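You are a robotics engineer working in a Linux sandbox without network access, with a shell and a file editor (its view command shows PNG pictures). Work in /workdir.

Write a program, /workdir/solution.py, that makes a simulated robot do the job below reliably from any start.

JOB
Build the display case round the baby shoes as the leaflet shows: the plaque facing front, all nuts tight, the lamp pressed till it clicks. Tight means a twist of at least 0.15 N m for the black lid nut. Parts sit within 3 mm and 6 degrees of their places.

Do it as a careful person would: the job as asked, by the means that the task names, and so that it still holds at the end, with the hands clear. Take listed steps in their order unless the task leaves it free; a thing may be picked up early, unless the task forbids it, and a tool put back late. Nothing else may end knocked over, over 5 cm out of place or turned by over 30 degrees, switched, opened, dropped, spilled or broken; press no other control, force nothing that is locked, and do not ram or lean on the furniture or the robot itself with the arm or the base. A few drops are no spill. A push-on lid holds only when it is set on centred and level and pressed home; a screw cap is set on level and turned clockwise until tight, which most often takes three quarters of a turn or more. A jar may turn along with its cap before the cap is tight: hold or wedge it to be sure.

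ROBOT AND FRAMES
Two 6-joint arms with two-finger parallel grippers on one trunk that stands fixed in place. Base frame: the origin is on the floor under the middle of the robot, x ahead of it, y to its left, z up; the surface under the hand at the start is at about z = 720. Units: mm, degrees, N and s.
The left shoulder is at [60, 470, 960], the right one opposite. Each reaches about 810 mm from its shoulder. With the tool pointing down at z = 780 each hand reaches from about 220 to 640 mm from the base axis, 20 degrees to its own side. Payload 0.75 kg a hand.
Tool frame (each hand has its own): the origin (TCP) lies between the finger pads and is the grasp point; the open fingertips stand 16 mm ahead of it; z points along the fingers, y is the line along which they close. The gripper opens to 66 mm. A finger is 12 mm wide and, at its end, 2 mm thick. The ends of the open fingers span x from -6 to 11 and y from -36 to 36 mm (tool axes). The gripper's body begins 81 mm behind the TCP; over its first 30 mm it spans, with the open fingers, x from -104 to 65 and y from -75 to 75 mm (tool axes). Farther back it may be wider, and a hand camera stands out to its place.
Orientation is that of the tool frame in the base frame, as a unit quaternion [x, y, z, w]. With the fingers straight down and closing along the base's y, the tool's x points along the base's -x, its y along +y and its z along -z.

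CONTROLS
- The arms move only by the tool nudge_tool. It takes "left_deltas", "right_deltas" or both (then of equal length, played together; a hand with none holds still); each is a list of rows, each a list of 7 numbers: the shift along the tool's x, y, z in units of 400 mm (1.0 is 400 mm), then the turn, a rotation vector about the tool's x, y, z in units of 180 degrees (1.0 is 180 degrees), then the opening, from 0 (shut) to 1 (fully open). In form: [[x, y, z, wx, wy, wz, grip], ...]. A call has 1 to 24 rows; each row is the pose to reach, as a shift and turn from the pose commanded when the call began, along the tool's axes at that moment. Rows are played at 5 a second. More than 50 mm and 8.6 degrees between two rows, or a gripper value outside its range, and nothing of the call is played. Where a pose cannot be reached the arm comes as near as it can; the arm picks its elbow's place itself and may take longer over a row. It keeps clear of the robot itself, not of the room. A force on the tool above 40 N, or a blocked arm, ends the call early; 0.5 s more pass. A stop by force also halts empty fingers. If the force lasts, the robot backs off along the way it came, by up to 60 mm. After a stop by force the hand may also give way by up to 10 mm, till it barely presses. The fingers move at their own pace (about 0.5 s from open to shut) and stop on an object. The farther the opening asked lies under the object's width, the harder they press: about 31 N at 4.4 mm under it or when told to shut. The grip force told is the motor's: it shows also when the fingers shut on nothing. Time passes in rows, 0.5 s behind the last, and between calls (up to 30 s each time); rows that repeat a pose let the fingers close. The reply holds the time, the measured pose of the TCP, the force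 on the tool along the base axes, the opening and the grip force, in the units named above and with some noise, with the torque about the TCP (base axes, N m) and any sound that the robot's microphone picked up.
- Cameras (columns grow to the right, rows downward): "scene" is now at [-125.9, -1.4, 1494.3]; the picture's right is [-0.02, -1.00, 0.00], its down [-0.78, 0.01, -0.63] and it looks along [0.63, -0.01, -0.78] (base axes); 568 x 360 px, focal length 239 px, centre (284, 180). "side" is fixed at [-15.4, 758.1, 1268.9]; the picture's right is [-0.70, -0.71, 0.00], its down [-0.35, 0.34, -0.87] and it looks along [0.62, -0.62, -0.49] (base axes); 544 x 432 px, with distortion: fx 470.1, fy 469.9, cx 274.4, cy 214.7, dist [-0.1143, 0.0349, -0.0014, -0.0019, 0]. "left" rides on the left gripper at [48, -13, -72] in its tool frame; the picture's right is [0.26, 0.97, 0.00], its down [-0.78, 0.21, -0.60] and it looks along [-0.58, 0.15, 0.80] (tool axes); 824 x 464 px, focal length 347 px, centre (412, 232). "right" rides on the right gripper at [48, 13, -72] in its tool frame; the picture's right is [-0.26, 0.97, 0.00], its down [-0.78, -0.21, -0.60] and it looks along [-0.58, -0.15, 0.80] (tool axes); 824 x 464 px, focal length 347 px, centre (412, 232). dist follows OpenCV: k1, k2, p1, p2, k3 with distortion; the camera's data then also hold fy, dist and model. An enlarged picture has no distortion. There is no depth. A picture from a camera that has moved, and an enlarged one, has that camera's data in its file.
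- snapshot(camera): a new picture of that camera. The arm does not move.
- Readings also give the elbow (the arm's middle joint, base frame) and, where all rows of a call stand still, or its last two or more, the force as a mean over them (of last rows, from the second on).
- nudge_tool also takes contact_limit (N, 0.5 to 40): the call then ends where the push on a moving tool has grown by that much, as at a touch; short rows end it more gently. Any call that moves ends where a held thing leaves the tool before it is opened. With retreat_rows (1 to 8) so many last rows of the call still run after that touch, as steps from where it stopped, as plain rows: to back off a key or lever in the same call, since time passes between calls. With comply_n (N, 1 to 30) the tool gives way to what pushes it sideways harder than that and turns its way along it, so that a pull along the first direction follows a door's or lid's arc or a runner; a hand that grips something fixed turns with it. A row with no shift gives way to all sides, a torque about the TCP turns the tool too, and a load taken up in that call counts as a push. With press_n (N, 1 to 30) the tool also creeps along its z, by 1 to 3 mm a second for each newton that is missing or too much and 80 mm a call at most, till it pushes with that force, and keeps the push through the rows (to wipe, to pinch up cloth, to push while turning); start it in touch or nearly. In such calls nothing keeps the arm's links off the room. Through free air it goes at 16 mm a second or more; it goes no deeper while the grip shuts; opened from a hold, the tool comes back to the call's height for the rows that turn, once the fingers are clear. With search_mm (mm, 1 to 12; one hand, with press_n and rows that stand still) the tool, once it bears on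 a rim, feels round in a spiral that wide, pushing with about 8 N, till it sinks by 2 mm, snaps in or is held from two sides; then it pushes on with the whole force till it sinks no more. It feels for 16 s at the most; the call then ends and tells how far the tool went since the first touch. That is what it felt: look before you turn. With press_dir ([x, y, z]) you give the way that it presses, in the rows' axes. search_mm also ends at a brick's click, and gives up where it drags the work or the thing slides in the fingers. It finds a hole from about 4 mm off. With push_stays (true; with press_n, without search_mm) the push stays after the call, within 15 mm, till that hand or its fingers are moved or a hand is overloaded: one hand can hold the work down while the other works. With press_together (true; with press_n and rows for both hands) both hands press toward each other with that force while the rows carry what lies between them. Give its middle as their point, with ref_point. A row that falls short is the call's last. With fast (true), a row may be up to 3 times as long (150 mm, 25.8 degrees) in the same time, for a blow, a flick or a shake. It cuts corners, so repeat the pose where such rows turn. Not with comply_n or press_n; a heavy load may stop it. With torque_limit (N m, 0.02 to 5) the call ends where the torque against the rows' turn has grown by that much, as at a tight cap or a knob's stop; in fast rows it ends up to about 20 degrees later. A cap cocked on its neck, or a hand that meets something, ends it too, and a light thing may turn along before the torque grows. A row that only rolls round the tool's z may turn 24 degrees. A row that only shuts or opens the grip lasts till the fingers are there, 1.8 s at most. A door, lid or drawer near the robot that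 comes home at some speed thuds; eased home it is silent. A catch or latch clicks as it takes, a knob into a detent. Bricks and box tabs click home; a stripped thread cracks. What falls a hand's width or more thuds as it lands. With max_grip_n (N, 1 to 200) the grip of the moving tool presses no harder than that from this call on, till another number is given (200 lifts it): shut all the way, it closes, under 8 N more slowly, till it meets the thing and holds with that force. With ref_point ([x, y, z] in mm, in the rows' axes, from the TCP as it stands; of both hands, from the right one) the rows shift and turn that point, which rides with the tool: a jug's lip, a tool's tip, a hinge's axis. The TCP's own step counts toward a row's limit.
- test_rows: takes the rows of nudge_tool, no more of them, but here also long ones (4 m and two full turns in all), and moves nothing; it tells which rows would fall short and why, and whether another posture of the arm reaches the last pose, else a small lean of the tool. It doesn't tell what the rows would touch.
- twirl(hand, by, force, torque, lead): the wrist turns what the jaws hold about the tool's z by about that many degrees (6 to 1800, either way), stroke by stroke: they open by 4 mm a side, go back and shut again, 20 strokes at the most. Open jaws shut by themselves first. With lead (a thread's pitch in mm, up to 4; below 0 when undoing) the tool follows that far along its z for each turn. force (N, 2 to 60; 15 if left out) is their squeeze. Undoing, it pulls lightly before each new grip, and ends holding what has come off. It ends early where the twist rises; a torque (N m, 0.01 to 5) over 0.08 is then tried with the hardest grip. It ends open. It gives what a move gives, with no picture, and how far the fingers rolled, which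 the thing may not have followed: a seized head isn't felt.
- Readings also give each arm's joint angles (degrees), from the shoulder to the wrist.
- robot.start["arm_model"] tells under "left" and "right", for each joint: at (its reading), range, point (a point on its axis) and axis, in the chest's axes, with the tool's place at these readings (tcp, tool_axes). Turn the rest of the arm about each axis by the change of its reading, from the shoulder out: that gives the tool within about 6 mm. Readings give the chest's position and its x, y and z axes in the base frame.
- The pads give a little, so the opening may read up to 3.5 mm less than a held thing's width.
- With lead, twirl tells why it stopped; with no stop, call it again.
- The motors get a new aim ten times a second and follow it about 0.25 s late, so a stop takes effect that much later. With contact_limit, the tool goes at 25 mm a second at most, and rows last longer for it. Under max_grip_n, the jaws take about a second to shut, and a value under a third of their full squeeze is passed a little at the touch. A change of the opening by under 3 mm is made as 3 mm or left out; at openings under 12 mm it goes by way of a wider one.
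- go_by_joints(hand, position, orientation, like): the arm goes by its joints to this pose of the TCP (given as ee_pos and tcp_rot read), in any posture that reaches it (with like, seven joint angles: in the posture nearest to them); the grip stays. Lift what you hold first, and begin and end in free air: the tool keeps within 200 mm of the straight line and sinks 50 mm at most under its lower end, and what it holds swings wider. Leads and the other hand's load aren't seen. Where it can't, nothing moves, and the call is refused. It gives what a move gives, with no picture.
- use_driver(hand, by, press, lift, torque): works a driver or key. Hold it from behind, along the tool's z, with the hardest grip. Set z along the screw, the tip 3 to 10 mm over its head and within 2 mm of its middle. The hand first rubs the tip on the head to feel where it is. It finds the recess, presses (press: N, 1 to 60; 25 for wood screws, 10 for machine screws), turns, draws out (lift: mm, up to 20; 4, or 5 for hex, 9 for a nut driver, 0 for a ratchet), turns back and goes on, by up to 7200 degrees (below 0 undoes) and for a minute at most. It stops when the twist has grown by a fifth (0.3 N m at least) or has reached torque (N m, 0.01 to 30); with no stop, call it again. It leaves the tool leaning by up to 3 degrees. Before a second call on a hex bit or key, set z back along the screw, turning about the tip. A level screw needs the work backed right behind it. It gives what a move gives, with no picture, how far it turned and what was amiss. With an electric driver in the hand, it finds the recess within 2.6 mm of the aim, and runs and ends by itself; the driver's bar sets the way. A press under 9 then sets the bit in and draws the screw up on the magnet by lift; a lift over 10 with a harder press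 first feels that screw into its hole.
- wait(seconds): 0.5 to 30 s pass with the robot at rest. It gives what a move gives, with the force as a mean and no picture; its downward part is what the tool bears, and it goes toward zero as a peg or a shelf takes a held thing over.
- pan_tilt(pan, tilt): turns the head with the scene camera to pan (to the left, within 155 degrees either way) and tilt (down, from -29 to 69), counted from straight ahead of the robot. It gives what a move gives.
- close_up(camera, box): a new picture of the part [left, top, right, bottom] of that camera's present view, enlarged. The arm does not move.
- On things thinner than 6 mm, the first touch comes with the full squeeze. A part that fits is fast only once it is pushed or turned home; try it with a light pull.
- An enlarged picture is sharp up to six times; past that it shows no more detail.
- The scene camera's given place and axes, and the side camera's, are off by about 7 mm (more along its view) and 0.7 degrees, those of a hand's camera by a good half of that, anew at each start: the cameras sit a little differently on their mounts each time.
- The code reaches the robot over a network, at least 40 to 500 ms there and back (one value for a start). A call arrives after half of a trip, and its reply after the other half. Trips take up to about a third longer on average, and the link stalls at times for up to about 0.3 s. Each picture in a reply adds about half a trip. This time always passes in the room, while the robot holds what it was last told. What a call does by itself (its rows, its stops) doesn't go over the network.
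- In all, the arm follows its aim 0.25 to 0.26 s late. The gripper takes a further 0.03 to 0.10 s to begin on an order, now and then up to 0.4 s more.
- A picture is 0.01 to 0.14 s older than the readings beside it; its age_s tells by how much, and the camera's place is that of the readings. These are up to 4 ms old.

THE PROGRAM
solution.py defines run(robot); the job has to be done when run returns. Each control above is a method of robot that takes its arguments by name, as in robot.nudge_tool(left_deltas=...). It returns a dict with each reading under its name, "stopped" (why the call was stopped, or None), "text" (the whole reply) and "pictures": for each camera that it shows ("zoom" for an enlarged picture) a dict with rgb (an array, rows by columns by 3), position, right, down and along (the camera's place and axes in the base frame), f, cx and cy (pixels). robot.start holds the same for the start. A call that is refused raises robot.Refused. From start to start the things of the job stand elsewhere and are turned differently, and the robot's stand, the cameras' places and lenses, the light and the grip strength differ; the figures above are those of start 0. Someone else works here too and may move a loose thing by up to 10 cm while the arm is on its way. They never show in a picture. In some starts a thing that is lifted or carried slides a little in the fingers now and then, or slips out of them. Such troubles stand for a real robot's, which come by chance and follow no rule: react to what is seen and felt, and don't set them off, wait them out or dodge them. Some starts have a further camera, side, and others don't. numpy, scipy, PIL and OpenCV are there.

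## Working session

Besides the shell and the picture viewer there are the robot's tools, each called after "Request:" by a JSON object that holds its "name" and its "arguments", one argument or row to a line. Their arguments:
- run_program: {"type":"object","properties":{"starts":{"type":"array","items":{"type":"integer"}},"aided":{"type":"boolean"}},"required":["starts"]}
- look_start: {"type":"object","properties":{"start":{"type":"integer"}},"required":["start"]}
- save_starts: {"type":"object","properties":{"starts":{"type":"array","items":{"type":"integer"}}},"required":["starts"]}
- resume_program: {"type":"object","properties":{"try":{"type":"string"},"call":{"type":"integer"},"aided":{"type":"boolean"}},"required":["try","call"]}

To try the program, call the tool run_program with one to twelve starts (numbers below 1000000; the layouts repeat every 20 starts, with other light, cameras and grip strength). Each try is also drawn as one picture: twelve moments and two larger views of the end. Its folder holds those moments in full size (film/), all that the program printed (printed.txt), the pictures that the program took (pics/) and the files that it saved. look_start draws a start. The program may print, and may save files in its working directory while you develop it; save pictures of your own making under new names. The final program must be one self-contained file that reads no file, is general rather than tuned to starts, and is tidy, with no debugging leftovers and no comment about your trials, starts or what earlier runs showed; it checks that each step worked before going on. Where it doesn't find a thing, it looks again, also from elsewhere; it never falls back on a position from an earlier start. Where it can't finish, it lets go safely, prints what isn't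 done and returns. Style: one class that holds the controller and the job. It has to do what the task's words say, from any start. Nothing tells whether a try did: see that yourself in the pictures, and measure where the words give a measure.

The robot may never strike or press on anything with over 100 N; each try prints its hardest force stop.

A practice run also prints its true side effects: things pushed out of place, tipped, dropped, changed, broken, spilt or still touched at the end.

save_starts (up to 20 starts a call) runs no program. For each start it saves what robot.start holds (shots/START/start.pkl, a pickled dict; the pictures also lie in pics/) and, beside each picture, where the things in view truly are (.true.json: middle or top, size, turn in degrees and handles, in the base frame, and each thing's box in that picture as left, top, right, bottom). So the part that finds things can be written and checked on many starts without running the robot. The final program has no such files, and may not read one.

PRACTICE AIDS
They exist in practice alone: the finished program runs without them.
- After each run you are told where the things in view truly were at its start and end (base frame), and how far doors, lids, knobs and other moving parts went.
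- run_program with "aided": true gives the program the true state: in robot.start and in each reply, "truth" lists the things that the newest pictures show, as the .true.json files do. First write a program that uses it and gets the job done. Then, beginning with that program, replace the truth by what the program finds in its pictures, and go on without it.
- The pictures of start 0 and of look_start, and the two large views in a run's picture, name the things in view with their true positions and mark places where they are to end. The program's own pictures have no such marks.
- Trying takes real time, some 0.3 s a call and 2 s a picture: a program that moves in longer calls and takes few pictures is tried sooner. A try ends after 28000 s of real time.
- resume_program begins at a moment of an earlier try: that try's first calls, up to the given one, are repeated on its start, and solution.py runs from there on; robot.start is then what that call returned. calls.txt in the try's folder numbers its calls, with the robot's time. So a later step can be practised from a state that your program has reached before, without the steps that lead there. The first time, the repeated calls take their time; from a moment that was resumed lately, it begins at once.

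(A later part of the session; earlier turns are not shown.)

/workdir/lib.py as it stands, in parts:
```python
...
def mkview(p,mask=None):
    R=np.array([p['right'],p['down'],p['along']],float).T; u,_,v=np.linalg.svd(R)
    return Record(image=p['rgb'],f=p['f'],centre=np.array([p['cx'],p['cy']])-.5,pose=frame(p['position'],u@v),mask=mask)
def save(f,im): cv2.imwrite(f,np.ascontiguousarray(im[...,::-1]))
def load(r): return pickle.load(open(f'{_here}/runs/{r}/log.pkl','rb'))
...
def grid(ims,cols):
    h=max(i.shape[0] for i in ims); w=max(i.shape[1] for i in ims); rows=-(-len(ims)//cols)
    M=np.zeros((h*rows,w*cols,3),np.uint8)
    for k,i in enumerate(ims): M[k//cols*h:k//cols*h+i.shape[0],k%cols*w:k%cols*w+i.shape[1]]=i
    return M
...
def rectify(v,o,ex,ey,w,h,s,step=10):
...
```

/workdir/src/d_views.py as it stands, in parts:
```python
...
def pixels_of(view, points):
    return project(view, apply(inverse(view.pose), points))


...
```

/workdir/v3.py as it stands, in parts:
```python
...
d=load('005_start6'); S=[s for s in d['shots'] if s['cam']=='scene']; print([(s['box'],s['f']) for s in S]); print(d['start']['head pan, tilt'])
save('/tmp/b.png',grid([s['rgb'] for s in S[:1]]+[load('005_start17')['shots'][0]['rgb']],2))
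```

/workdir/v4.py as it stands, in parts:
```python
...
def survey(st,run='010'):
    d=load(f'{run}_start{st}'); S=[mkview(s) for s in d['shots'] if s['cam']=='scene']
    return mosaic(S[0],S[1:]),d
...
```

```bash
cd /workdir && cat dev/ctl.py && cat lib.py m0.py v4.py t8.py
```

```text
import pickle
BAND=np.array([.24,.65,.42,.13,.08,.24])
def sag(q):
    up,fo=np.sin((q[1]+11.3)*DEG),np.sin((q[1]+q[2])*DEG)
    ha=fo*np.cos(q[4]*DEG)+np.cos((q[1]+q[2])*DEG)*np.sin(q[4]*DEG)*np.cos(q[3]*DEG)
    return np.array([0,.65*(up+fo+.3*ha),.63*(fo+.3*ha),0,.23*ha,0])
DOWN=spin(Y,180)
def run(robot):
    SH={'left':np.array([60,470,960.]),'right':np.array([60,-470,960.])}
    out=dict(start=dict(robot.start),shots=[],log=[],probe=[])
    def rp(r,h): return frame(r[h+'_ee_pos'],Rotation.from_quat(r[h+'_tcp_rot']).as_matrix())
    A={}
    def jump(h,T):
        r=robot.go_by_joints(hand=h,position=T[:3,3].tolist(),orientation=Rotation.from_matrix(T[:3,:3]).as_quat().tolist())
        A[h]=Record(cmd=T,q=backward(SH[h],rp(r,h)),trim=np.zeros((2,6)),T=rp(r,h))
    def park(h): jump(h,shift(300,520 if h=='left' else -520,1020)@DOWN)
    for h in SH: park(h)
    robot.pan_tilt(pan=0,tilt=52)
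    def shot(c,box=None):
        r=robot.snapshot(camera=c) if box is None else robot.close_up(camera=c,box=box)
        p=list(r['pictures'].values())[0]; out['shots'].append(dict(p,cam=c,box=box)); out['truth']=out.get('truth') or r.get('truth'); return p
    p=shot('scene'); z=1000/p['f']; w,hh=568/z,360/z
    def proj(P):
        d=np.array(P)-p['position']; k=d@p['along']; return np.array([p['f']*(d@p['right'])/k+p['cx'],p['f']*(d@p['down'])/k+p['cy']])
    u=np.array([proj(P) for P in([230,640,720],[230,-640,720],[720,0,810])]); lo,hi=u.min(0),u.max(0)
    for cy in np.linspace(lo[1]+hh/2,hi[1]-hh/2,int(np.ceil((hi[1]-lo[1])/hh))):
        for cx in np.linspace(lo[0]+w/2,hi[0]-w/2,int(np.ceil((hi[0]-lo[0])/w))):
            shot('scene',[float(cx-w/2),float(cy-hh/2),float(cx+w/2),float(cy+hh/2)])
    def step(h,targets,V,learn=True):
        a=A[h]; rows=[]; prev=a.q
        for T in targets:
            q=backward(SH[h],T); d=np.clip((q-prev)/V['eps'],-1,1); prev=q; w=np.array([(1-d)/2,(1+d)/2])
            aim=forward(SH[h],q-sag(q)+d*BAND*V['band']-(a.trim*w).sum(0))
            rows.append(list(step_between(a.cmd,aim)/[400,400,400,180,180,180])+[.5])
        r=robot.nudge_tool(**{h+'_deltas':rows}); a.cmd=aim; a.T=rp(r,h); a.q=backward(SH[h],a.T)
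        if learn: a.trim+=V['gain']*(a.q-q)*(V['share']+(1-V['share'])*w)
    rng=np.random.default_rng(int(abs(robot.start['left_ee_pos'][0]*10)))
    Vs=[dict(gain=.6,share=.5,eps=.04,band=1,float=0),dict(gain=.6,share=.5,eps=.04,band=1,float=.4),dict(gain=.4,share=.8,eps=.1,band=.9,float=.4),dict(gain=.7,share=1,eps=.3,band=.8,float=.4)]
    for n in range(4):
        h=['left','right'][n%2]; s=1 if h=='left' else -1
        while True:
            P=np.array([rng.uniform(300,480),s*rng.uniform(-30,300),rng.uniform(900,920)])
            T=frame(P)@spin(Z,np.degrees(np.arctan2(P[1]-SH[h][1],P[0]-60))+rng.uniform(-40,40))@spin(Y,-rng.choice([0,0,15,30]))@DOWN
            if backward(SH[h],T)[2]>32: break
        for v,V in enumerate(Vs):
            jump(h,shift(rng.uniform(-25,0),rng.uniform(-20,20),60)@T); a=A[h]
            step(h,[shift(z=z)@T for z in (45,32,22,16)],V)
            for k,zz in enumerate([14,12,10,8,6,4,2,0,0,0,0,0,0]):
                G=shift(z=zz)@T@(shift(.8,-.8) if k>=10 else np.eye(4)); e=step_between(G,a.T); e[:3]=0; e[3:]=np.clip(e[3:],-V['float'],V['float'])*[1,1,.3]
                step(h,[nudged(G,e)],V)
                hd=spin(Z,a.q[0])[:3,:3]
                out['log'].append((n,v,k,*(hd.T@(a.T[:3,3]-G[:3,3])),*(hd.T@Rotation.from_matrix(a.T[:3,:3]@G[:3,:3].T).as_rotvec()/DEG)))
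        shot(h); park(h)
    pickle.dump(out,open('log.pkl','wb'))
import glob,os
_here=os.path.dirname(os.path.abspath(__file__))
for _f in sorted(glob.glob(_here+'/src/[a-e]_*.py')): exec(compile(open(_f).read(),_f,'exec'))
import pickle
np.set_printoptions(precision=2,suppress=True,linewidth=200)
def mkview(p,mask=None):
    R=np.array([p['right'],p['down'],p['along']],float).T; u,_,v=np.linalg.svd(R)
    return Record(image=p['rgb'],f=p['f'],centre=np.array([p['cx'],p['cy']])-.5,pose=frame(p['position'],u@v),mask=mask)
def save(f,im): cv2.imwrite(f,np.ascontiguousarray(im[...,::-1]))
def load(r): return pickle.load(open(f'{_here}/runs/{r}/log.pkl','rb'))
def overlay(view,items,scale=1,im=None):
    im=cv2.resize(view.image,None,fx=scale,fy=scale,interpolation=cv2.INTER_CUBIC) if im is None else im
    for it in items:
        model,pose=it[:2]; boxes=it[2] if len(it)>2 else []; col=it[3] if len(it)>3 else (0,255,0)
        s=visible_samples(view,model,pose,boxes,4/scale)
        for u in ((s.pixels+.5)*scale-.5).round().astype(int): im[u[1],u[0]]=col
    return im
def grid(ims,cols):
    h=max(i.shape[0] for i in ims); w=max(i.shape[1] for i in ims); rows=-(-len(ims)//cols)
    M=np.zeros((h*rows,w*cols,3),np.uint8)
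    for k,i in enumerate(ims): M[k//cols*h:k//cols*h+i.shape[0],k%cols*w:k%cols*w+i.shape[1]]=i
    return M
def bundle(fn,g,names,obs,iters=4,reach=3,faint=4,prior=3.0,verbose=True,spacing=9):
    """obs: list of dict(view,pose(obj->cam),boxes,sig(6 or None), optional args); refines g[names] and poses"""
    g=dict(g); n=len(names)
    for it in range(iters):
        A=np.eye(n)/prior**2; b=np.zeros(n); back=[]; allr=[]
        cache={}
        for o in obs:
            key=o.get('args',())
            if key not in cache: cache[key]=(fn(g,*key),[fn({**g,k:g[k]+.01},*key) for k in names])
            M,Ms=cache[key]
            v=o['view']; s=visible_samples(v,M,o['pose'],o.get('boxes',[]),spacing)
            if len(s.points)<3: continue
            rc=reach[min(it,len(reach)-1)] if isinstance(reach,list) else reach
            off,w=edge_candidates(v,s,rc,faint)
            near=w*np.exp(-.5*(off/(rc/2.5))**2); k=near.argmax(1); r=off[np.arange(len(k)),k]; w=near.max(1)*s.weights
            t=np.linalg.norm(s.points-M[s.row,:3],axis=1)/np.linalg.norm(M[s.row,3:6]-M[s.row,:3],axis=1)
            f=lambda P,T:np.sum((project(v,apply(T,P))-s.pixels)*s.normals,1)
            Jg=np.stack([f(m[s.row,:3]+(m[s.row,3:6]-m[s.row,:3])*t[:,None],o['pose'])/.01 for m in Ms],1)
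            w=w/.4**2; allr.append((r,w,s.row))
            A+=Jg.T*w@Jg; b+=Jg.T@(w*r)
            if o.get('sig') is not None:
                Jp=np.stack([f(s.points,nudged(o['pose'],e*.01))/.01 for e in np.eye(6)],1)
                P=np.linalg.inv(Jp.T*w@Jp+np.diag(1/np.array(o['sig'],float)**2)); C=Jg.T*w@Jp; bp=Jp.T@(w*r)
                A-=C@P@C.T; b-=C@P@bp; back.append((o,P,C,bp))
        dg=np.linalg.solve(A,b)
        for k,dd in zip(names,dg): g[k]+=dd
        for o,P,C,bp in back: o['pose']=nudged(o['pose'],P@(bp-C.T@dg))
        r=np.concatenate([a[0] for a in allr]); w=np.concatenate([a[1] for a in allr])
        if verbose: print('rms',np.sqrt(np.sum(w*r*r)/w.sum()).round(3),'w',(w.mean()*.16).round(2),'step',np.abs(dg).max().round(3))
    sd=np.sqrt(np.diag(np.linalg.inv(A)))
    if verbose: print(', '.join(f'{k}={g[k]:.2f}'+(f'(+-{s:.2f})' if s>.1 else '') for k,s in zip(names,sd)))
    return g
def joint_bundle(build,x0,sig,obs,reaches,faint=4,spacing=9,verbose=True):
    """build(x,o)->(model,pose); x prior N(x0,sig)"""
    x0=np.array(x0,float); x=x0.copy(); sig=np.array(sig,float); n=len(x)
    for rc in reaches:
        A=np.diag(1/sig**2); b=(x0-x)/sig**2; R=[];W=[]
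        for o in obs:
            M,T=build(x,o); v=o['view']; s=visible_samples(v,M,T,o.get('boxes',[]),spacing)
            if len(s.points)<3: continue
            off,w=edge_candidates(v,s,rc,faint)
            near=w*np.exp(-.5*(off/(rc/2.))**2); k=near.argmax(1); r=off[np.arange(len(k)),k]; w=near.max(1)*s.weights/max(.4,rc/6)**2
            t=np.linalg.norm(s.points-M[s.row,:3],axis=1)/np.linalg.norm(M[s.row,3:6]-M[s.row,:3],axis=1)
            J=np.zeros((len(r),n))
            for j in o.get('uses',range(n)):
                xx=x.copy(); xx[j]+=.01; m,T2=build(xx,o)
                J[:,j]=np.sum((project(v,apply(T2,m[s.row,:3]+(m[s.row,3:6]-m[s.row,:3])*t[:,None]))-s.pixels)*s.normals,1)/.01
            A+=J.T*w@J; b+=J.T@(w*r); R.append(r);W.append(w*max(.4,rc/6)**2)
        x=x+np.linalg.solve(A,b); R=np.concatenate(R);W=np.concatenate(W)
    if verbose: print('reach',rc,'rms',np.sqrt(np.sum(W*R*R)/W.sum()).round(3),'w',W.mean().round(2))
    return x,np.sqrt(np.diag(np.linalg.inv(A)))
def rectify(v,o,ex,ey,w,h,s,step=10):
    u,t=np.meshgrid((np.arange(int(w*s))-w*s/2)/s,(np.arange(int(h*s))-h*s/2)/s)
    P=np.array(o,float)+u[...,None]*np.array(ex)+t[...,None]*np.array(ey)
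    out=cv2.remap(v.image,project(v,apply(inverse(v.pose),P)).astype(np.float32),None,cv2.INTER_CUBIC)
    if step:
        for g in range(-int(w/2//step),int(w/2//step)+1):
            for k in range(-int(h/2//step),int(h/2//step)+1):
                cv2.circle(out,(int(w*s/2+g*step*s),int(h*s/2+k*step*s)),1,(0,255,255) if g and k else (255,0,0),-1)
                if g==0 and k%2==0: cv2.putText(out,str(k*step),(2,int(h*s/2+k*step*s)+4),0,.4,(255,0,255))
            if g%2==0: cv2.putText(out,str(g*step),(int(w*s/2+g*step*s)-10,12),0,.4,(255,0,255))
    return out
from lib import *
G0=dict(w1=16.1,w2=20.2,w3=27.05,w4=24.2,w5=17.4,y0=96.7,y1=86.2,y2=75.8,y3=11,y4=-16.3,y5=-33.1,y6=-45,sx=32,H=20,pr=21.3,cr=25.6,cx=28,cy=-71,sw=5.3,sl=41.5,slx=-36,sly=-71,rr=2.5,tr=3,rt=93,th=79,px=70,py=105)
def basemodel(g):
    g=Record(**g); side=np.array([[0,g.y6],[g.w5,g.y5],[g.w4,g.y4],[g.w3,g.y3],[g.w2,g.y2],[g.w1,g.y1],[0,g.y0]])
    sole=np.vstack([side,side[-2:0:-1]*[-1,1]])
    out=np.array([[85,116],[81,120],[-81,120],[-85,116],[-85,-116],[-81,-120],[81,-120],[85,-116]])
    o=prism(out,-g.H,0,REDDISH); o=o[np.linalg.norm(o[:,:3]-o[:,3:6],axis=1)>30]
    m=[o]+[rim(sole+[s*g.sx,0],0,DARK) for s in(1,-1)]+[rim(rectangle(g.cr,g.cr,g.cx,g.cy),0),rim(rectangle(g.sw,g.sl,g.slx,g.sly),0,BRIGHT)]
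    for a in(1,-1):
        for b in(1,-1):
            m+=[rim(rectangle(g.pr,g.pr,a*g.px,b*g.py),0),prism(circle(g.rr,a*g.px,b*g.py),5,g.th-2)[48:],prism(circle(g.tr,a*g.px,b*g.py),g.th+1,g.rt-2)[48:]]
    return np.vstack(m)
def darkmask(im):
    m=(cv2.GaussianBlur(im,(0,0),1.5).max(2)<0.30*np.percentile(im.max(2),80)).astype(np.uint8)
    m=cv2.morphologyEx(m,cv2.MORPH_OPEN,np.ones((15,15),np.uint8))
    n,l,st,_=cv2.connectedComponentsWithStats(m); m=(st[:,4]>8000)[l]&(l>0)
    return cv2.dilate(m.astype(np.uint8),np.ones((13,13),np.uint8))>0
OFF={17:(-150,-100),11:(-100,-100),15:(-100,-100),6:(-50,-150)}
SH={'left':np.array([60,470,960.]),'right':np.array([60,-470,960.])}
def readpose(r,h): return frame(r[h+'_ee_pos'],Rotation.from_quat(r[h+'_tcp_rot']).as_matrix())
def campred(h,X0,q,e): return nudged(forward(SH[h],q,e)@X0,e[36:]*SEAT_ERRORS[6])
def calib(h,X0,data):
    e=np.zeros(42); W=np.array([.5,.5,.5,.15,.15,.15])
    f=lambda e:np.concatenate([step_between(campred(h,X0,q,e)@shift(z=150),C@shift(z=150))/W for q,C in data])
    for it in range(3):
        r=f(e); J=np.stack([(f(e+.001*a)-r)/.001 for a in np.eye(42)],1); e=e-np.linalg.solve(J.T@J+np.eye(42),J.T@r+e)
    return e
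def views7():
    E=pickle.load(open('E.pkl','rb')); d=load('007_start17'); V={}
    for i,s in enumerate(d['shots']):
        h=s['cam']
        if h not in SH: continue
        X0,e=E[17,h]; v=mkview(s); v.pose=campred(h,X0,backward(SH[h],v.pose@inverse(X0)),e); v.mask=darkmask(s['rgb']) if h=='right' or i<56 else None; V[i]=v
    return V
def cross(gw,gd):
    q=[(10,gw/2),(10,10),(gw/2,10),(gw/2,10-gd),(-gw/2,10-gd)]
    return np.array([p for k in range(4) for p in (np.array(q)@np.linalg.matrix_power([[0,1],[-1,0]],k))])
from m0 import *
import re
def survey(st,run='010'):
    d=load(f'{run}_start{st}'); S=[mkview(s) for s in d['shots'] if s['cam']=='scene']
    return mosaic(S[0],S[1:]),d
if __name__=='__main__':
    ims=[]
    for st in (101,113,119):
        v,d=survey(st); print(v.image.shape,len(d['shots']),v.pose[:3,3],[s['box'] for s in d['shots']][1])
        u=pixels_of(v,[[180,640,720],[180,-640,720],[800,0,1000]]).astype(int); ims.append(v.image[max(0,u[2,1]):u[0,1],u[0,0]:u[1,0]])
    save('/tmp/a.png',grid(ims[:2],1))
from m0 import *
D=pickle.load(open('/tmp/D.pkl','rb'))
E={k:calib(k[1],X0,[(q/DEG,C) for q,C,_ in rows]) for k,(X0,rows) in D.items()}
pickle.dump({k:(D[k][0],E[k]) for k in E},open('E.pkl','wb'))
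MN={k:E[k][36:]*SEAT_ERRORS[6] for k in E}
F=dict(ax=7.5,ay=.2,bx=-2,by=.3,cx=7.5,cy=1.2,ox=20,oy=28,ix=-21,iy=6,az=16)
def fing(g,gap):
    g=Record(**g); rows=[]
    for s in(1,-1):
        p=lambda x,y,z:np.array([x,s*(gap/2+y),z])
        A,B,C,O,I=p(g.ax,g.ay,g.az),p(g.bx,g.by,g.az),p(g.cx,g.cy,g.az),p(g.ox,g.oy,-40),p(g.ix,g.iy,-40)
        for a,b,inw in[(C+(O-C)*.03,C+(O-C)*.7,-s*Y),(B+(I-B)*.03,B+(I-B)*.9,s*Y),(A+(B-A)*.1,A+(B-A)*.9,s*Y)]:
            if gap<20 and inw@Y*s>0: continue
            rows.append(edges([a],[b],-inw,-inw,DARK,ALWAYS,DARK))
    m=np.vstack(rows); return m
# mean pictures per (start, hand, gap)
obs=[]
for st in(17,11,15,6):
    d=load(f'005_start{st}')
    for h in('left','right'):
        for gap in(66,33,0):
            sh=[s for s in d['shots'] if s['cam']==h and abs(s['reading'][h+'_finger_gap']-gap)<5]
            v=mkview(sh[0]); v.image=np.mean([s['rgb'] for s in sh],0).astype(np.uint8)
            obs.append(dict(view=v,key=(st,h),args=(np.mean([s['reading'][h+'_finger_gap'] for s in sh]).round(1),)))
pickle.dump(obs,open('/tmp/fobs.pkl','wb'))
if __name__=='__main__':
    ims=[overlay(o['view'],[(fing(F,*o['args']),inverse(nudged(D[o['key']][0],MN[o['key']])))]) for o in obs[:6]]
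    save('/tmp/a.png',grid([i[80:] for i in ims],3)); print(MN)
```

View /workdir/start0/pics/000_scene.png

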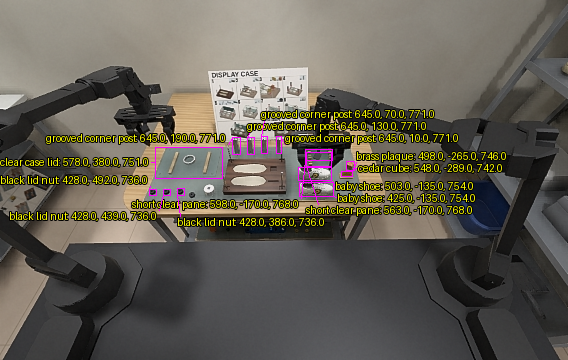

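View /workdir/start0/pics/000_side.png

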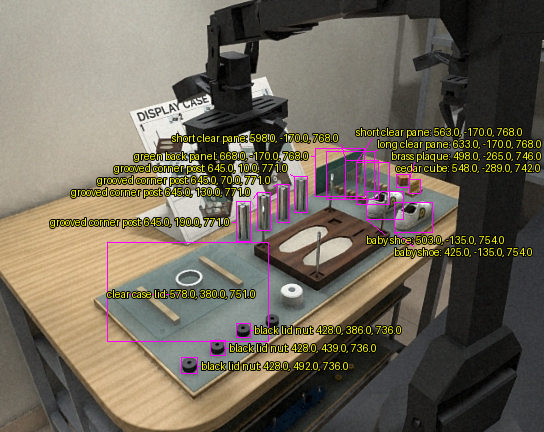

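```bash
cd /workdir && cat > /tmp/x.py <<'E'
from v4 import *
v,d=survey(119)
for t in d['start']['truth']: print(t)
u=pixels_of(v,[[180,640,720],[180,-640,720],[800,0,1000]]).astype(int)
im=v.image[max(0,u[2,1]):u[0,1],u[0,0]:u[1,0]]
save('/tmp/a.png',im); print(im.shape)
E
PYTHONPATH=. python3 /tmp/x.py; cat t18.py; cat t19.py; ls runs runs/007_start17; ls runs/007_start17/pics | head -100
```

```text
from v4 import *
import time
OUT={}
for st in (101,102,103,107,109,112,113,114,116,119):
    v,d=survey(st); t=time.time()
    P=likely_poses(v,BASE.model,BASE.grain,[(250,-300),(700,300)],750,np.arange(0,360,6),2); t1=time.time()
    C=v.pose.copy()
    def cam(x): return nudged(C,x[:6]*[7,7,10,.7,.7,.7])
    def base(x): return nudged(P[0],[x[6]*8,x[7]*8,0,0,0,x[8]*4])
    r=fit_edges([Record(view=v,model=BASE.model,boxes=[],faint=4)],lambda x:[inverse(cam(x))@base(x)],9)
    v.pose=cam(r.x); B=base(r.x); tr=[t_ for t_ in d['start']['truth'] if 'plaque' in t_['name']][0]['centre']
    print(st,round(t1-t,2),round(time.time()-t1,2),P[0][:3,3],r.match,r.x,B[:3,3]-tr-[2,365,4],np.degrees(np.arctan2(B[1,0],B[0,0])))
    OUT[st]=(v,B,np.array(tr)-[498,-265,746])
pickle.dump(OUT,open('/tmp/S.pkl','wb'))
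from v4 import *
S=pickle.load(open('/tmp/S.pkl','rb'))
for st,(v,B,off) in S.items(): v.pose=shift(500,100,750)@inverse(B)@v.pose   # start-0 coordinates
ims=[]
def fitg(fn,g,sg,place,free,sts,reaches,faint=3,show=None,w=300):
    n=len(g); obs=[dict(view=S[s][0],b=b,uses=list(range(n))+list(range(n+6*b,n+6*b+6))) for b,s in enumerate(sts)]
    pl=place if isinstance(place,list) else [place]*len(sts)
    build=lambda x,o:(fn(x[:n]),inverse(o['view'].pose)@nudged(pl[o['b']],x[n+6*o['b']:n+6*o['b']+6]))
    x,sd=joint_bundle(build,np.r_[g,np.zeros(6*len(sts))],np.r_[sg,np.tile(free,len(sts))],obs,reaches,faint,spacing=4)
    print(x[:n],sd[:n]); o=obs[show or 0]; im=overlay(o['view'],[build(x,o)+([],(255,0,0))],1 if w>300 else 2); u=(project(o['view'],build(x,o)[1][:3,3])*(1 if w>300 else 2)).astype(int)
    ims.append(im[max(0,u[1]-350):u[1]+150,max(0,u[0]-400):u[0]+400]); return x
A=list(S)
def rack(g):
    bx,by,bh,ox,oy=g
    return np.vstack([prism(rectangle(bx,by,X0-ox,b*oy),0,bh,YELLOWISH) for X0 in(0,) for b in(1,-1)]+[prism(rectangle(4,L,X0),0,75,ANY,True)[[0,1,2,3,8,9,10,11]] for X0,L in((0,127),(35,127),(70,197))]+[prism(rectangle(4,197,105),0,75,GREENISH)]+[prism(rectangle(bx,by,X0-ox,b*oy),0,bh,YELLOWISH)[:4] for X0 in(35,70,105) for b in(1,-1)])
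fitg(rack,[8,12,16,7,40],[2,2,3,1,2],shift(563,-170,730),[.7,.7,.5,.1,.1,.1],A,[4,3,3,2,2])
def mat(g): return patch(rectangle(g[0],g[1],g[2],g[3]),0,-YELLOWISH)
fitg(mat,[316,850,12,0],[10,20,10,10],shift(520,100,730),[.7,.7,.5,.1,.1,.1],A,[25,15,10,6,4,3,2],w=900)
def lamp(g):
    r,h,H,rb=g
    return np.vstack([prism(circle(r),0,h,BRIGHT),patch(circle(rb),H,DARK)])
v=S[113][0]; P=likely_poses(v,LAMP.model,3,[(350,100),(500,500)],730,[0],1); v=S[103][0]; P+=likely_poses(v,LAMP.model,3,[(350,100),(500,500)],730,[0],1); P+=likely_poses(S[107][0],LAMP.model,3,[(350,100),(500,500)],730,[0],1)
fitg(lamp,[18.8,22.5,25,6],[1,3,3,1],P,[3,3,.3,.1,.1,.1],[113,103,107],[4,3,3,2,2])
def tips(g): return np.vstack([prism(circle(3,x,y),80,g[0],BRIGHT)[:24] for x,y in RODS[2:]])
v=S[101][0]; ims.append(np.hstack([rectify(S[s][0],(430,y,840),(0,-1,0),(0,0,-1),25,62,8) for s,y in((101,205),(101,-5),(113,205),(103,-5))]))
save('/tmp/a.png',grid(ims,2))
# leaflet
v=S[101][0]; u=pixels_of(v,[[180,640,720],[180,-640,720],[800,0,1000]])
v0,_=survey(101); u=pixels_of(v0,[[180,640,720],[180,-640,720],[800,0,1000]]).astype(int); o=np.array([u[0,0],max(0,u[2,1])])
def ray(uv): return v.pose[:3,:3]@np.r_[(np.array(uv)+o-v.centre)/v.f,1]
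e=v.pose[:3,3]; bl,br=[e+ray(p)*(721-e[2])/ray(p)[2] for p in((701,320),(1094,395))]; print(bl,br,np.linalg.norm(bl-br))
for p,b in(((725,27),bl),((1160,86),br)):
    n=unit(bl-br); t=e+ray(p)*((b-e)@n)/(ray(p)@n); print(t,np.linalg.norm(t-b),np.degrees(np.arccos(unit(t-b)[2])))
for p in((400,690),(1400,690)): print([e+ray(p)*(z-e[2])/ray(p)[2]+[-150,-200,0] for z in(820,833,840)])
runs:
001_start0
003_start0
004_start17
005_start11
005_start15
005_start17
005_start6
006_start17
007_start17
008_start11
008_start17
009_start17
010_start100
010_start101
010_start102
010_start103
010_start107
010_start109
010_start110
010_start112
010_start113
010_start114
010_start116
010_start119

runs/007_start17:
calls.txt
film
film.png
log.pkl
pics
printed.txt
solution.py
000_left.json
000_left.png
000_right.json
000_right.png
000_scene.json
000_scene.png
000_side.json
000_side.png
003_scene.json
003_scene.png
004_zoom.json
004_zoom.png
005_side.json
005_side.png
006_zoom.json
006_zoom.png
008_scene.json
008_scene.png
009_zoom.json
009_zoom.png
010_side.json
010_side.png
011_zoom.json
011_zoom.png
013_scene.json
013_scene.png
014_zoom.json
014_zoom.png
015_side.json
015_side.png
016_zoom.json
016_zoom.png
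018_side.json
018_side.png
019_zoom.json
019_zoom.png
022_side.json
022_side.png
023_zoom.json
023_zoom.png
028_right.json
028_right.png
029_zoom.json
029_zoom.png
032_right.json
032_right.png
033_zoom.json
033_zoom.png
037_right.json
037_right.png
038_zoom.json
038_zoom.png
042_right.json
042_right.png
043_zoom.json
043_zoom.png
047_right.json
047_right.png
048_zoom.json
048_zoom.png
052_right.json
052_right.png
053_zoom.json
053_zoom.png
057_right.json
057_right.png
058_zoom.json
058_zoom.png
061_right.json
061_right.png
062_zoom.json
062_zoom.png
066_right.json
066_right.png
067_zoom.json
067_zoom.png
071_right.json
071_right.png
072_zoom.json
072_zoom.png
076_right.json
076_right.png
077_zoom.json
077_zoom.png
081_right.json
081_right.png
082_zoom.json
082_zoom.png
085_right.json
085_right.png
086_zoom.json
086_zoom.png
090_right.json
090_right.png
091_zoom.json
091_zoom.png
095_right.json
095_right.png
096_zoom.json
096_zoom.pngTraceback (most recent call last):
  File "/tmp/x.py", line 1, in <module>
    from v4 import *
  File "/workdir/v4.py", line 1, in <module>
    from m0 import *
  File "/workdir/m0.py", line 1, in <module>
    from lib import *
  File "/workdir/lib.py", line 3, in <module>
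    for _f in sorted(glob.glob(_here+'/src/[a-e]_*.py')): exec(compile(open(_f).read(),_f,'exec'))
                                                          ~~~~^^^^^^^^^^^^^^^^^^^^^^^^^^^^^^^^^^^^
  File "/workdir/src/a_geom.py", line 2, in <module>
    import cv2
ModuleNotFoundError: No module named 'cv2'
```

View /tmp/a.png

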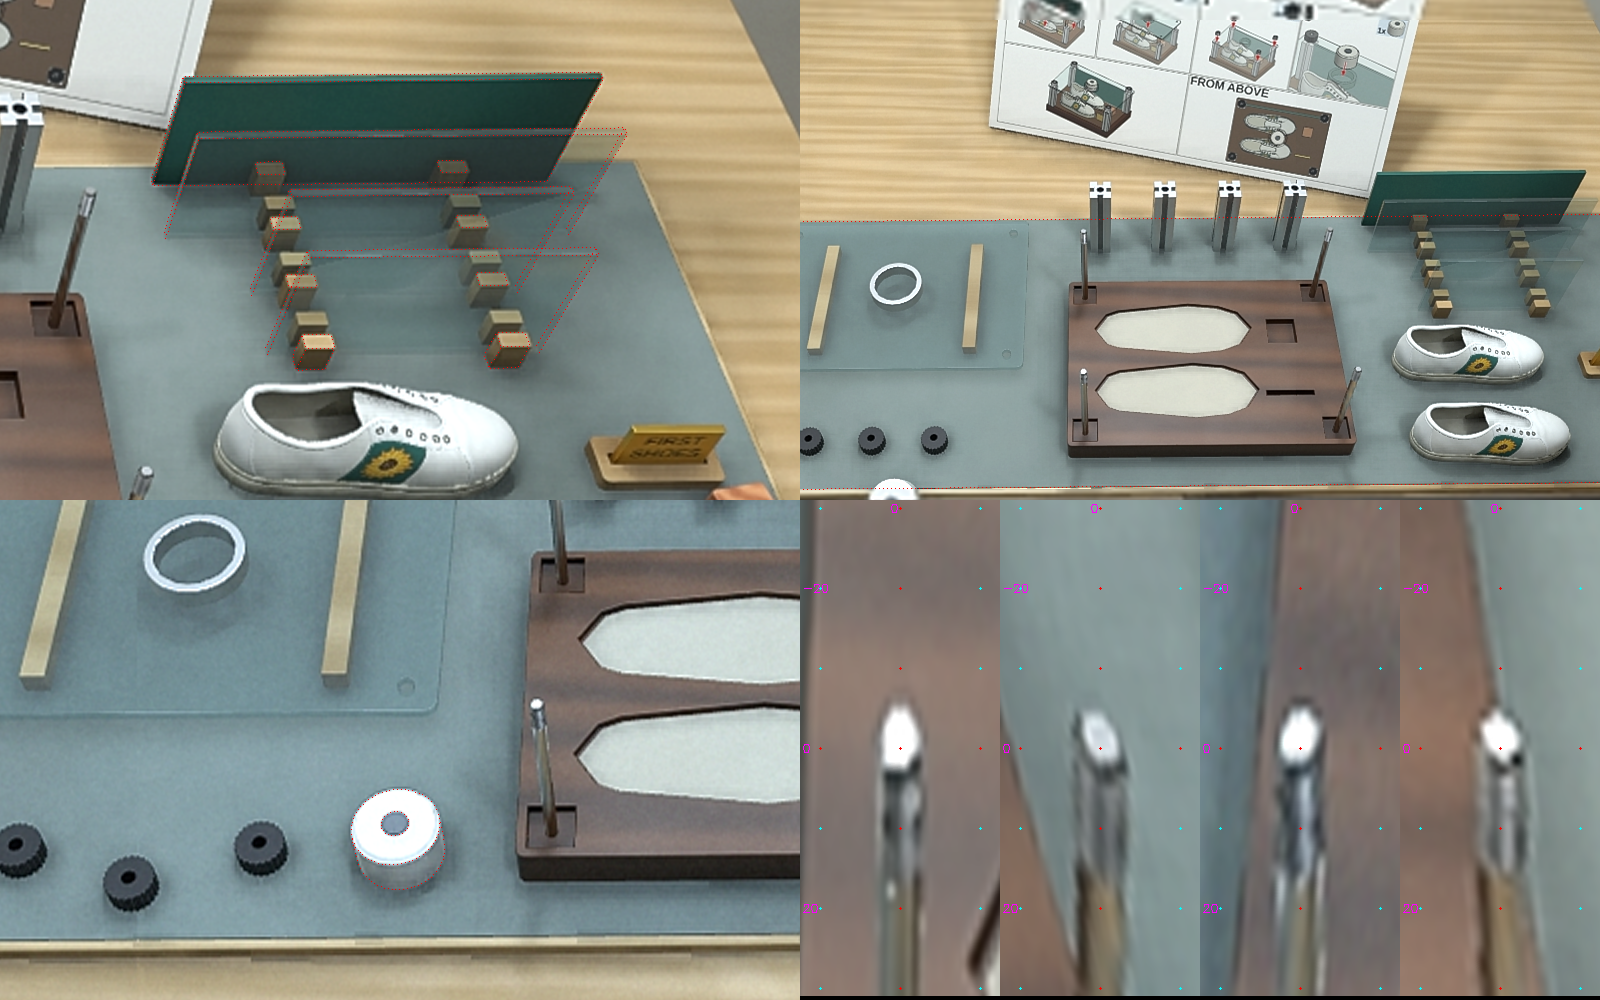

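```bash
cd /workdir && echo $PYTHONPATH && cp /tmp/x.py x.py && python3 x.py; python3 -c "import sys,cv2,numpy,scipy;print(sys.version,cv2.__version__,numpy.__version__,scipy.__version__)"
```

```text
{'name': 'baby shoe', 'centre': [453.0, -185.0, 754.0], 'size': [131.0, 47.0, 47.0], 'yaw': -90.0, 'tilt': 0, 'foot_top_z': [730.0, 778.0]}
{'name': 'baby shoe', 'centre': [375.0, -185.0, 754.0], 'size': [131.0, 47.0, 47.0], 'yaw': -90.0, 'tilt': 0, 'foot_top_z': [730.0, 778.0]}
{'name': 'cedar cube', 'centre': [296.0, -295.0, 732.0], 'size': [24.0, 24.0, 24.0], 'yaw': 68.0, 'tilt': 90, 'foot_top_z': [720.0, 744.0]}
{'name': 'brass plaque', 'centre': [448.0, -315.0, 746.0], 'size': [40.0, 4.0, 32.0], 'yaw': -90.0, 'tilt': 0, 'foot_top_z': [730.0, 762.0]}
{'name': 'grooved corner post', 'centre': [595.0, 140.0, 771.0], 'size': [20.0, 20.0, 81.0], 'yaw': -90.0, 'tilt': 0, 'foot_top_z': [730.0, 811.0]}
{'name': 'grooved corner post', 'centre': [595.0, 80.0, 771.0], 'size': [20.0, 20.0, 81.0], 'yaw': -90.0, 'tilt': 0, 'foot_top_z': [730.0, 811.0]}
{'name': 'grooved corner post', 'centre': [595.0, 20.0, 771.0], 'size': [20.0, 20.0, 81.0], 'yaw': -90.0, 'tilt': 0, 'foot_top_z': [730.0, 811.0]}
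{'name': 'grooved corner post', 'centre': [595.0, -40.0, 771.0], 'size': [20.0, 20.0, 81.0], 'yaw': -90.0, 'tilt': 0, 'foot_top_z': [730.0, 811.0]}
{'name': 'green back panel', 'centre': [618.0, -220.0, 768.0], 'size': [197.0, 4.0, 75.0], 'yaw': -90.0, 'tilt': 0, 'foot_top_z': [730.0, 805.0]}
{'name': 'long clear pane', 'centre': [583.0, -220.0, 768.0], 'size': [197.0, 4.0, 75.0], 'yaw': -90.0, 'tilt': 0, 'foot_top_z': [730.0, 805.0]}
{'name': 'short clear pane', 'centre': [548.0, -220.0, 768.0], 'size': [127.0, 4.0, 75.0], 'yaw': -90.0, 'tilt': 0, 'foot_top_z': [730.0, 805.0]}
{'name': 'short clear pane', 'centre': [513.0, -220.0, 768.0], 'size': [127.0, 4.0, 75.0], 'yaw': -90.0, 'tilt': 0, 'foot_top_z': [730.0, 805.0]}
{'name': 'clear case lid', 'centre': [528.0, 330.0, 751.0], 'size': [240.0, 170.0, 17.0], 'yaw': -90.0, 'tilt': 0, 'foot_top_z': [742.0, 759.0]}
{'name': 'black lid nut', 'centre': [378.0, 442.0, 736.0], 'size': [22.0, 21.0, 11.0], 'yaw': -90.0, 'tilt': 0, 'foot_top_z': [730.0, 741.0]}
{'name': 'black lid nut', 'centre': [378.0, 389.0, 736.0], 'size': [22.0, 21.0, 11.0], 'yaw': -90.0, 'tilt': 0, 'foot_top_z': [730.0, 741.0]}
{'name': 'black lid nut', 'centre': [395.0, 333.0, 736.0], 'size': [22.0, 21.0, 11.0], 'yaw': 71.0, 'tilt': 0, 'foot_top_z': [730.0, 741.0]}
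(739, 1603, 3)
3.13.15 (main, Aug  5 2026, 12:25:43) [GCC 15.3.0] 4.12.0 2.3.5 1.16.1
```

View /tmp/a.png

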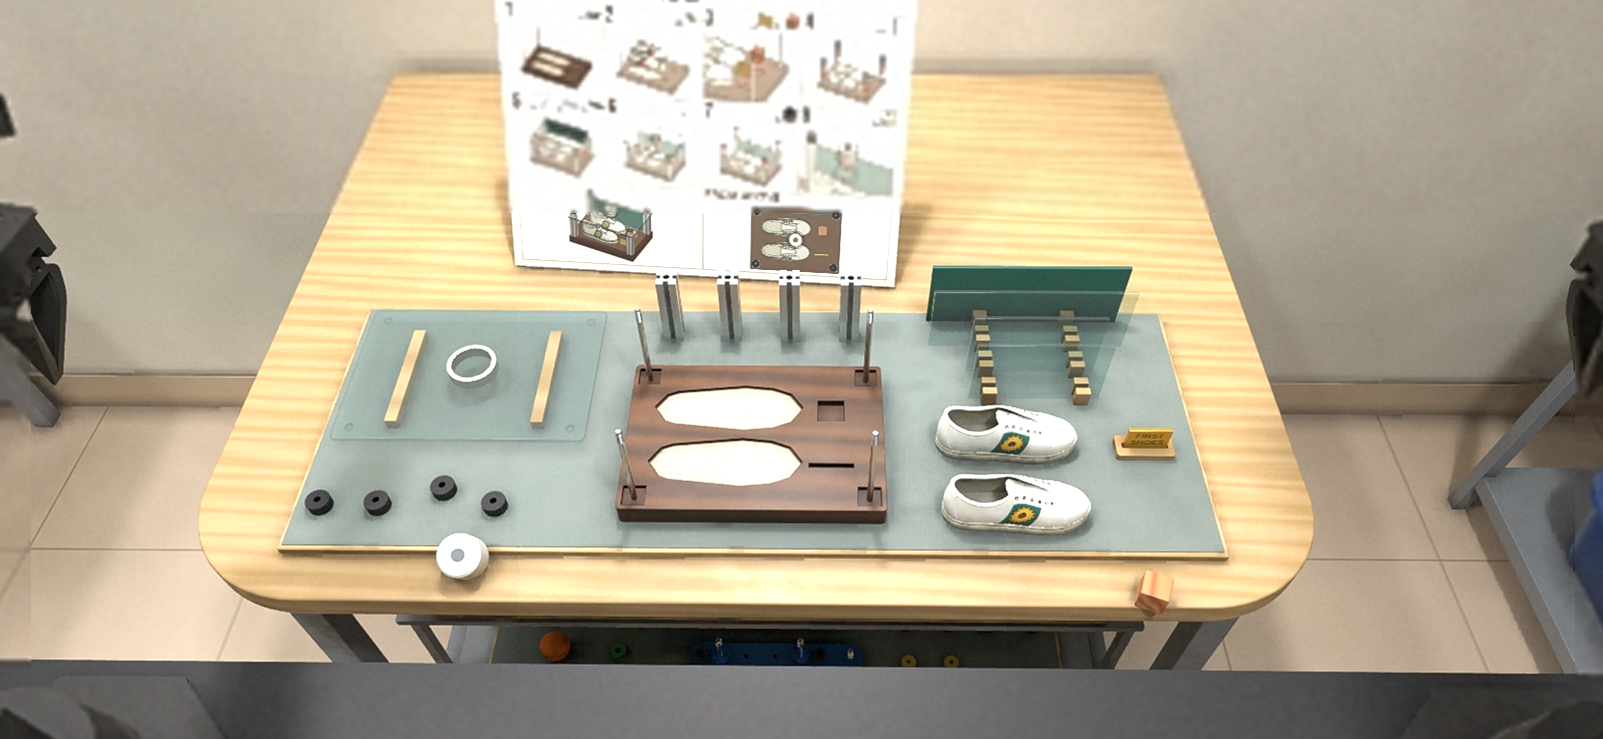

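```bash
cd /workdir && cat > x.py <<'E'
from lib import *
OFFS={0:(0,0),1:(-150,-200),2:(-100,0),3:(-50,-100),4:(-100,-50),5:(-100,-100),6:(-50,-150),7:(-150,-50),8:(-50,-100),9:(-150,-100),10:(-100,-50),11:(-100,-100),12:(-50,0),13:(-100,-150),14:(-100,-200),15:(-100,-100),16:(-100,-200),17:(-150,-100),18:(-50,-50),19:(-50,-50)}
ims=[]
for s in range(20):
    d=pickle.load(open(f'shots/{s}/start.pkl','rb')); v=mkview(d['pictures']['scene']); dx,dy=OFFS[s]
    im=rectify(v,(700+dx,100+dy,720),(0,-1,0),(-1,0,0),1000,400,.38,step=0)
    cv2.line(im,(0,76),(380,76),(255,0,0),1); cv2.putText(im,str(s),(3,14),0,.5,(0,0,255)); ims.append(im)
save('/tmp/a.png',grid(ims,4))
import json
from PIL import Image
ims=[np.array(Image.open(f'runs/007_start17/pics/{n}.png').convert('RGB')) for n in ('004_zoom','006_zoom','009_zoom','011_zoom','016_zoom','019_zoom')]
save('/tmp/b.png',grid([((i/255.)**.6*255).astype(np.uint8) for i in ims],3))
E
python3 x.py
```

```text
(no output)
```

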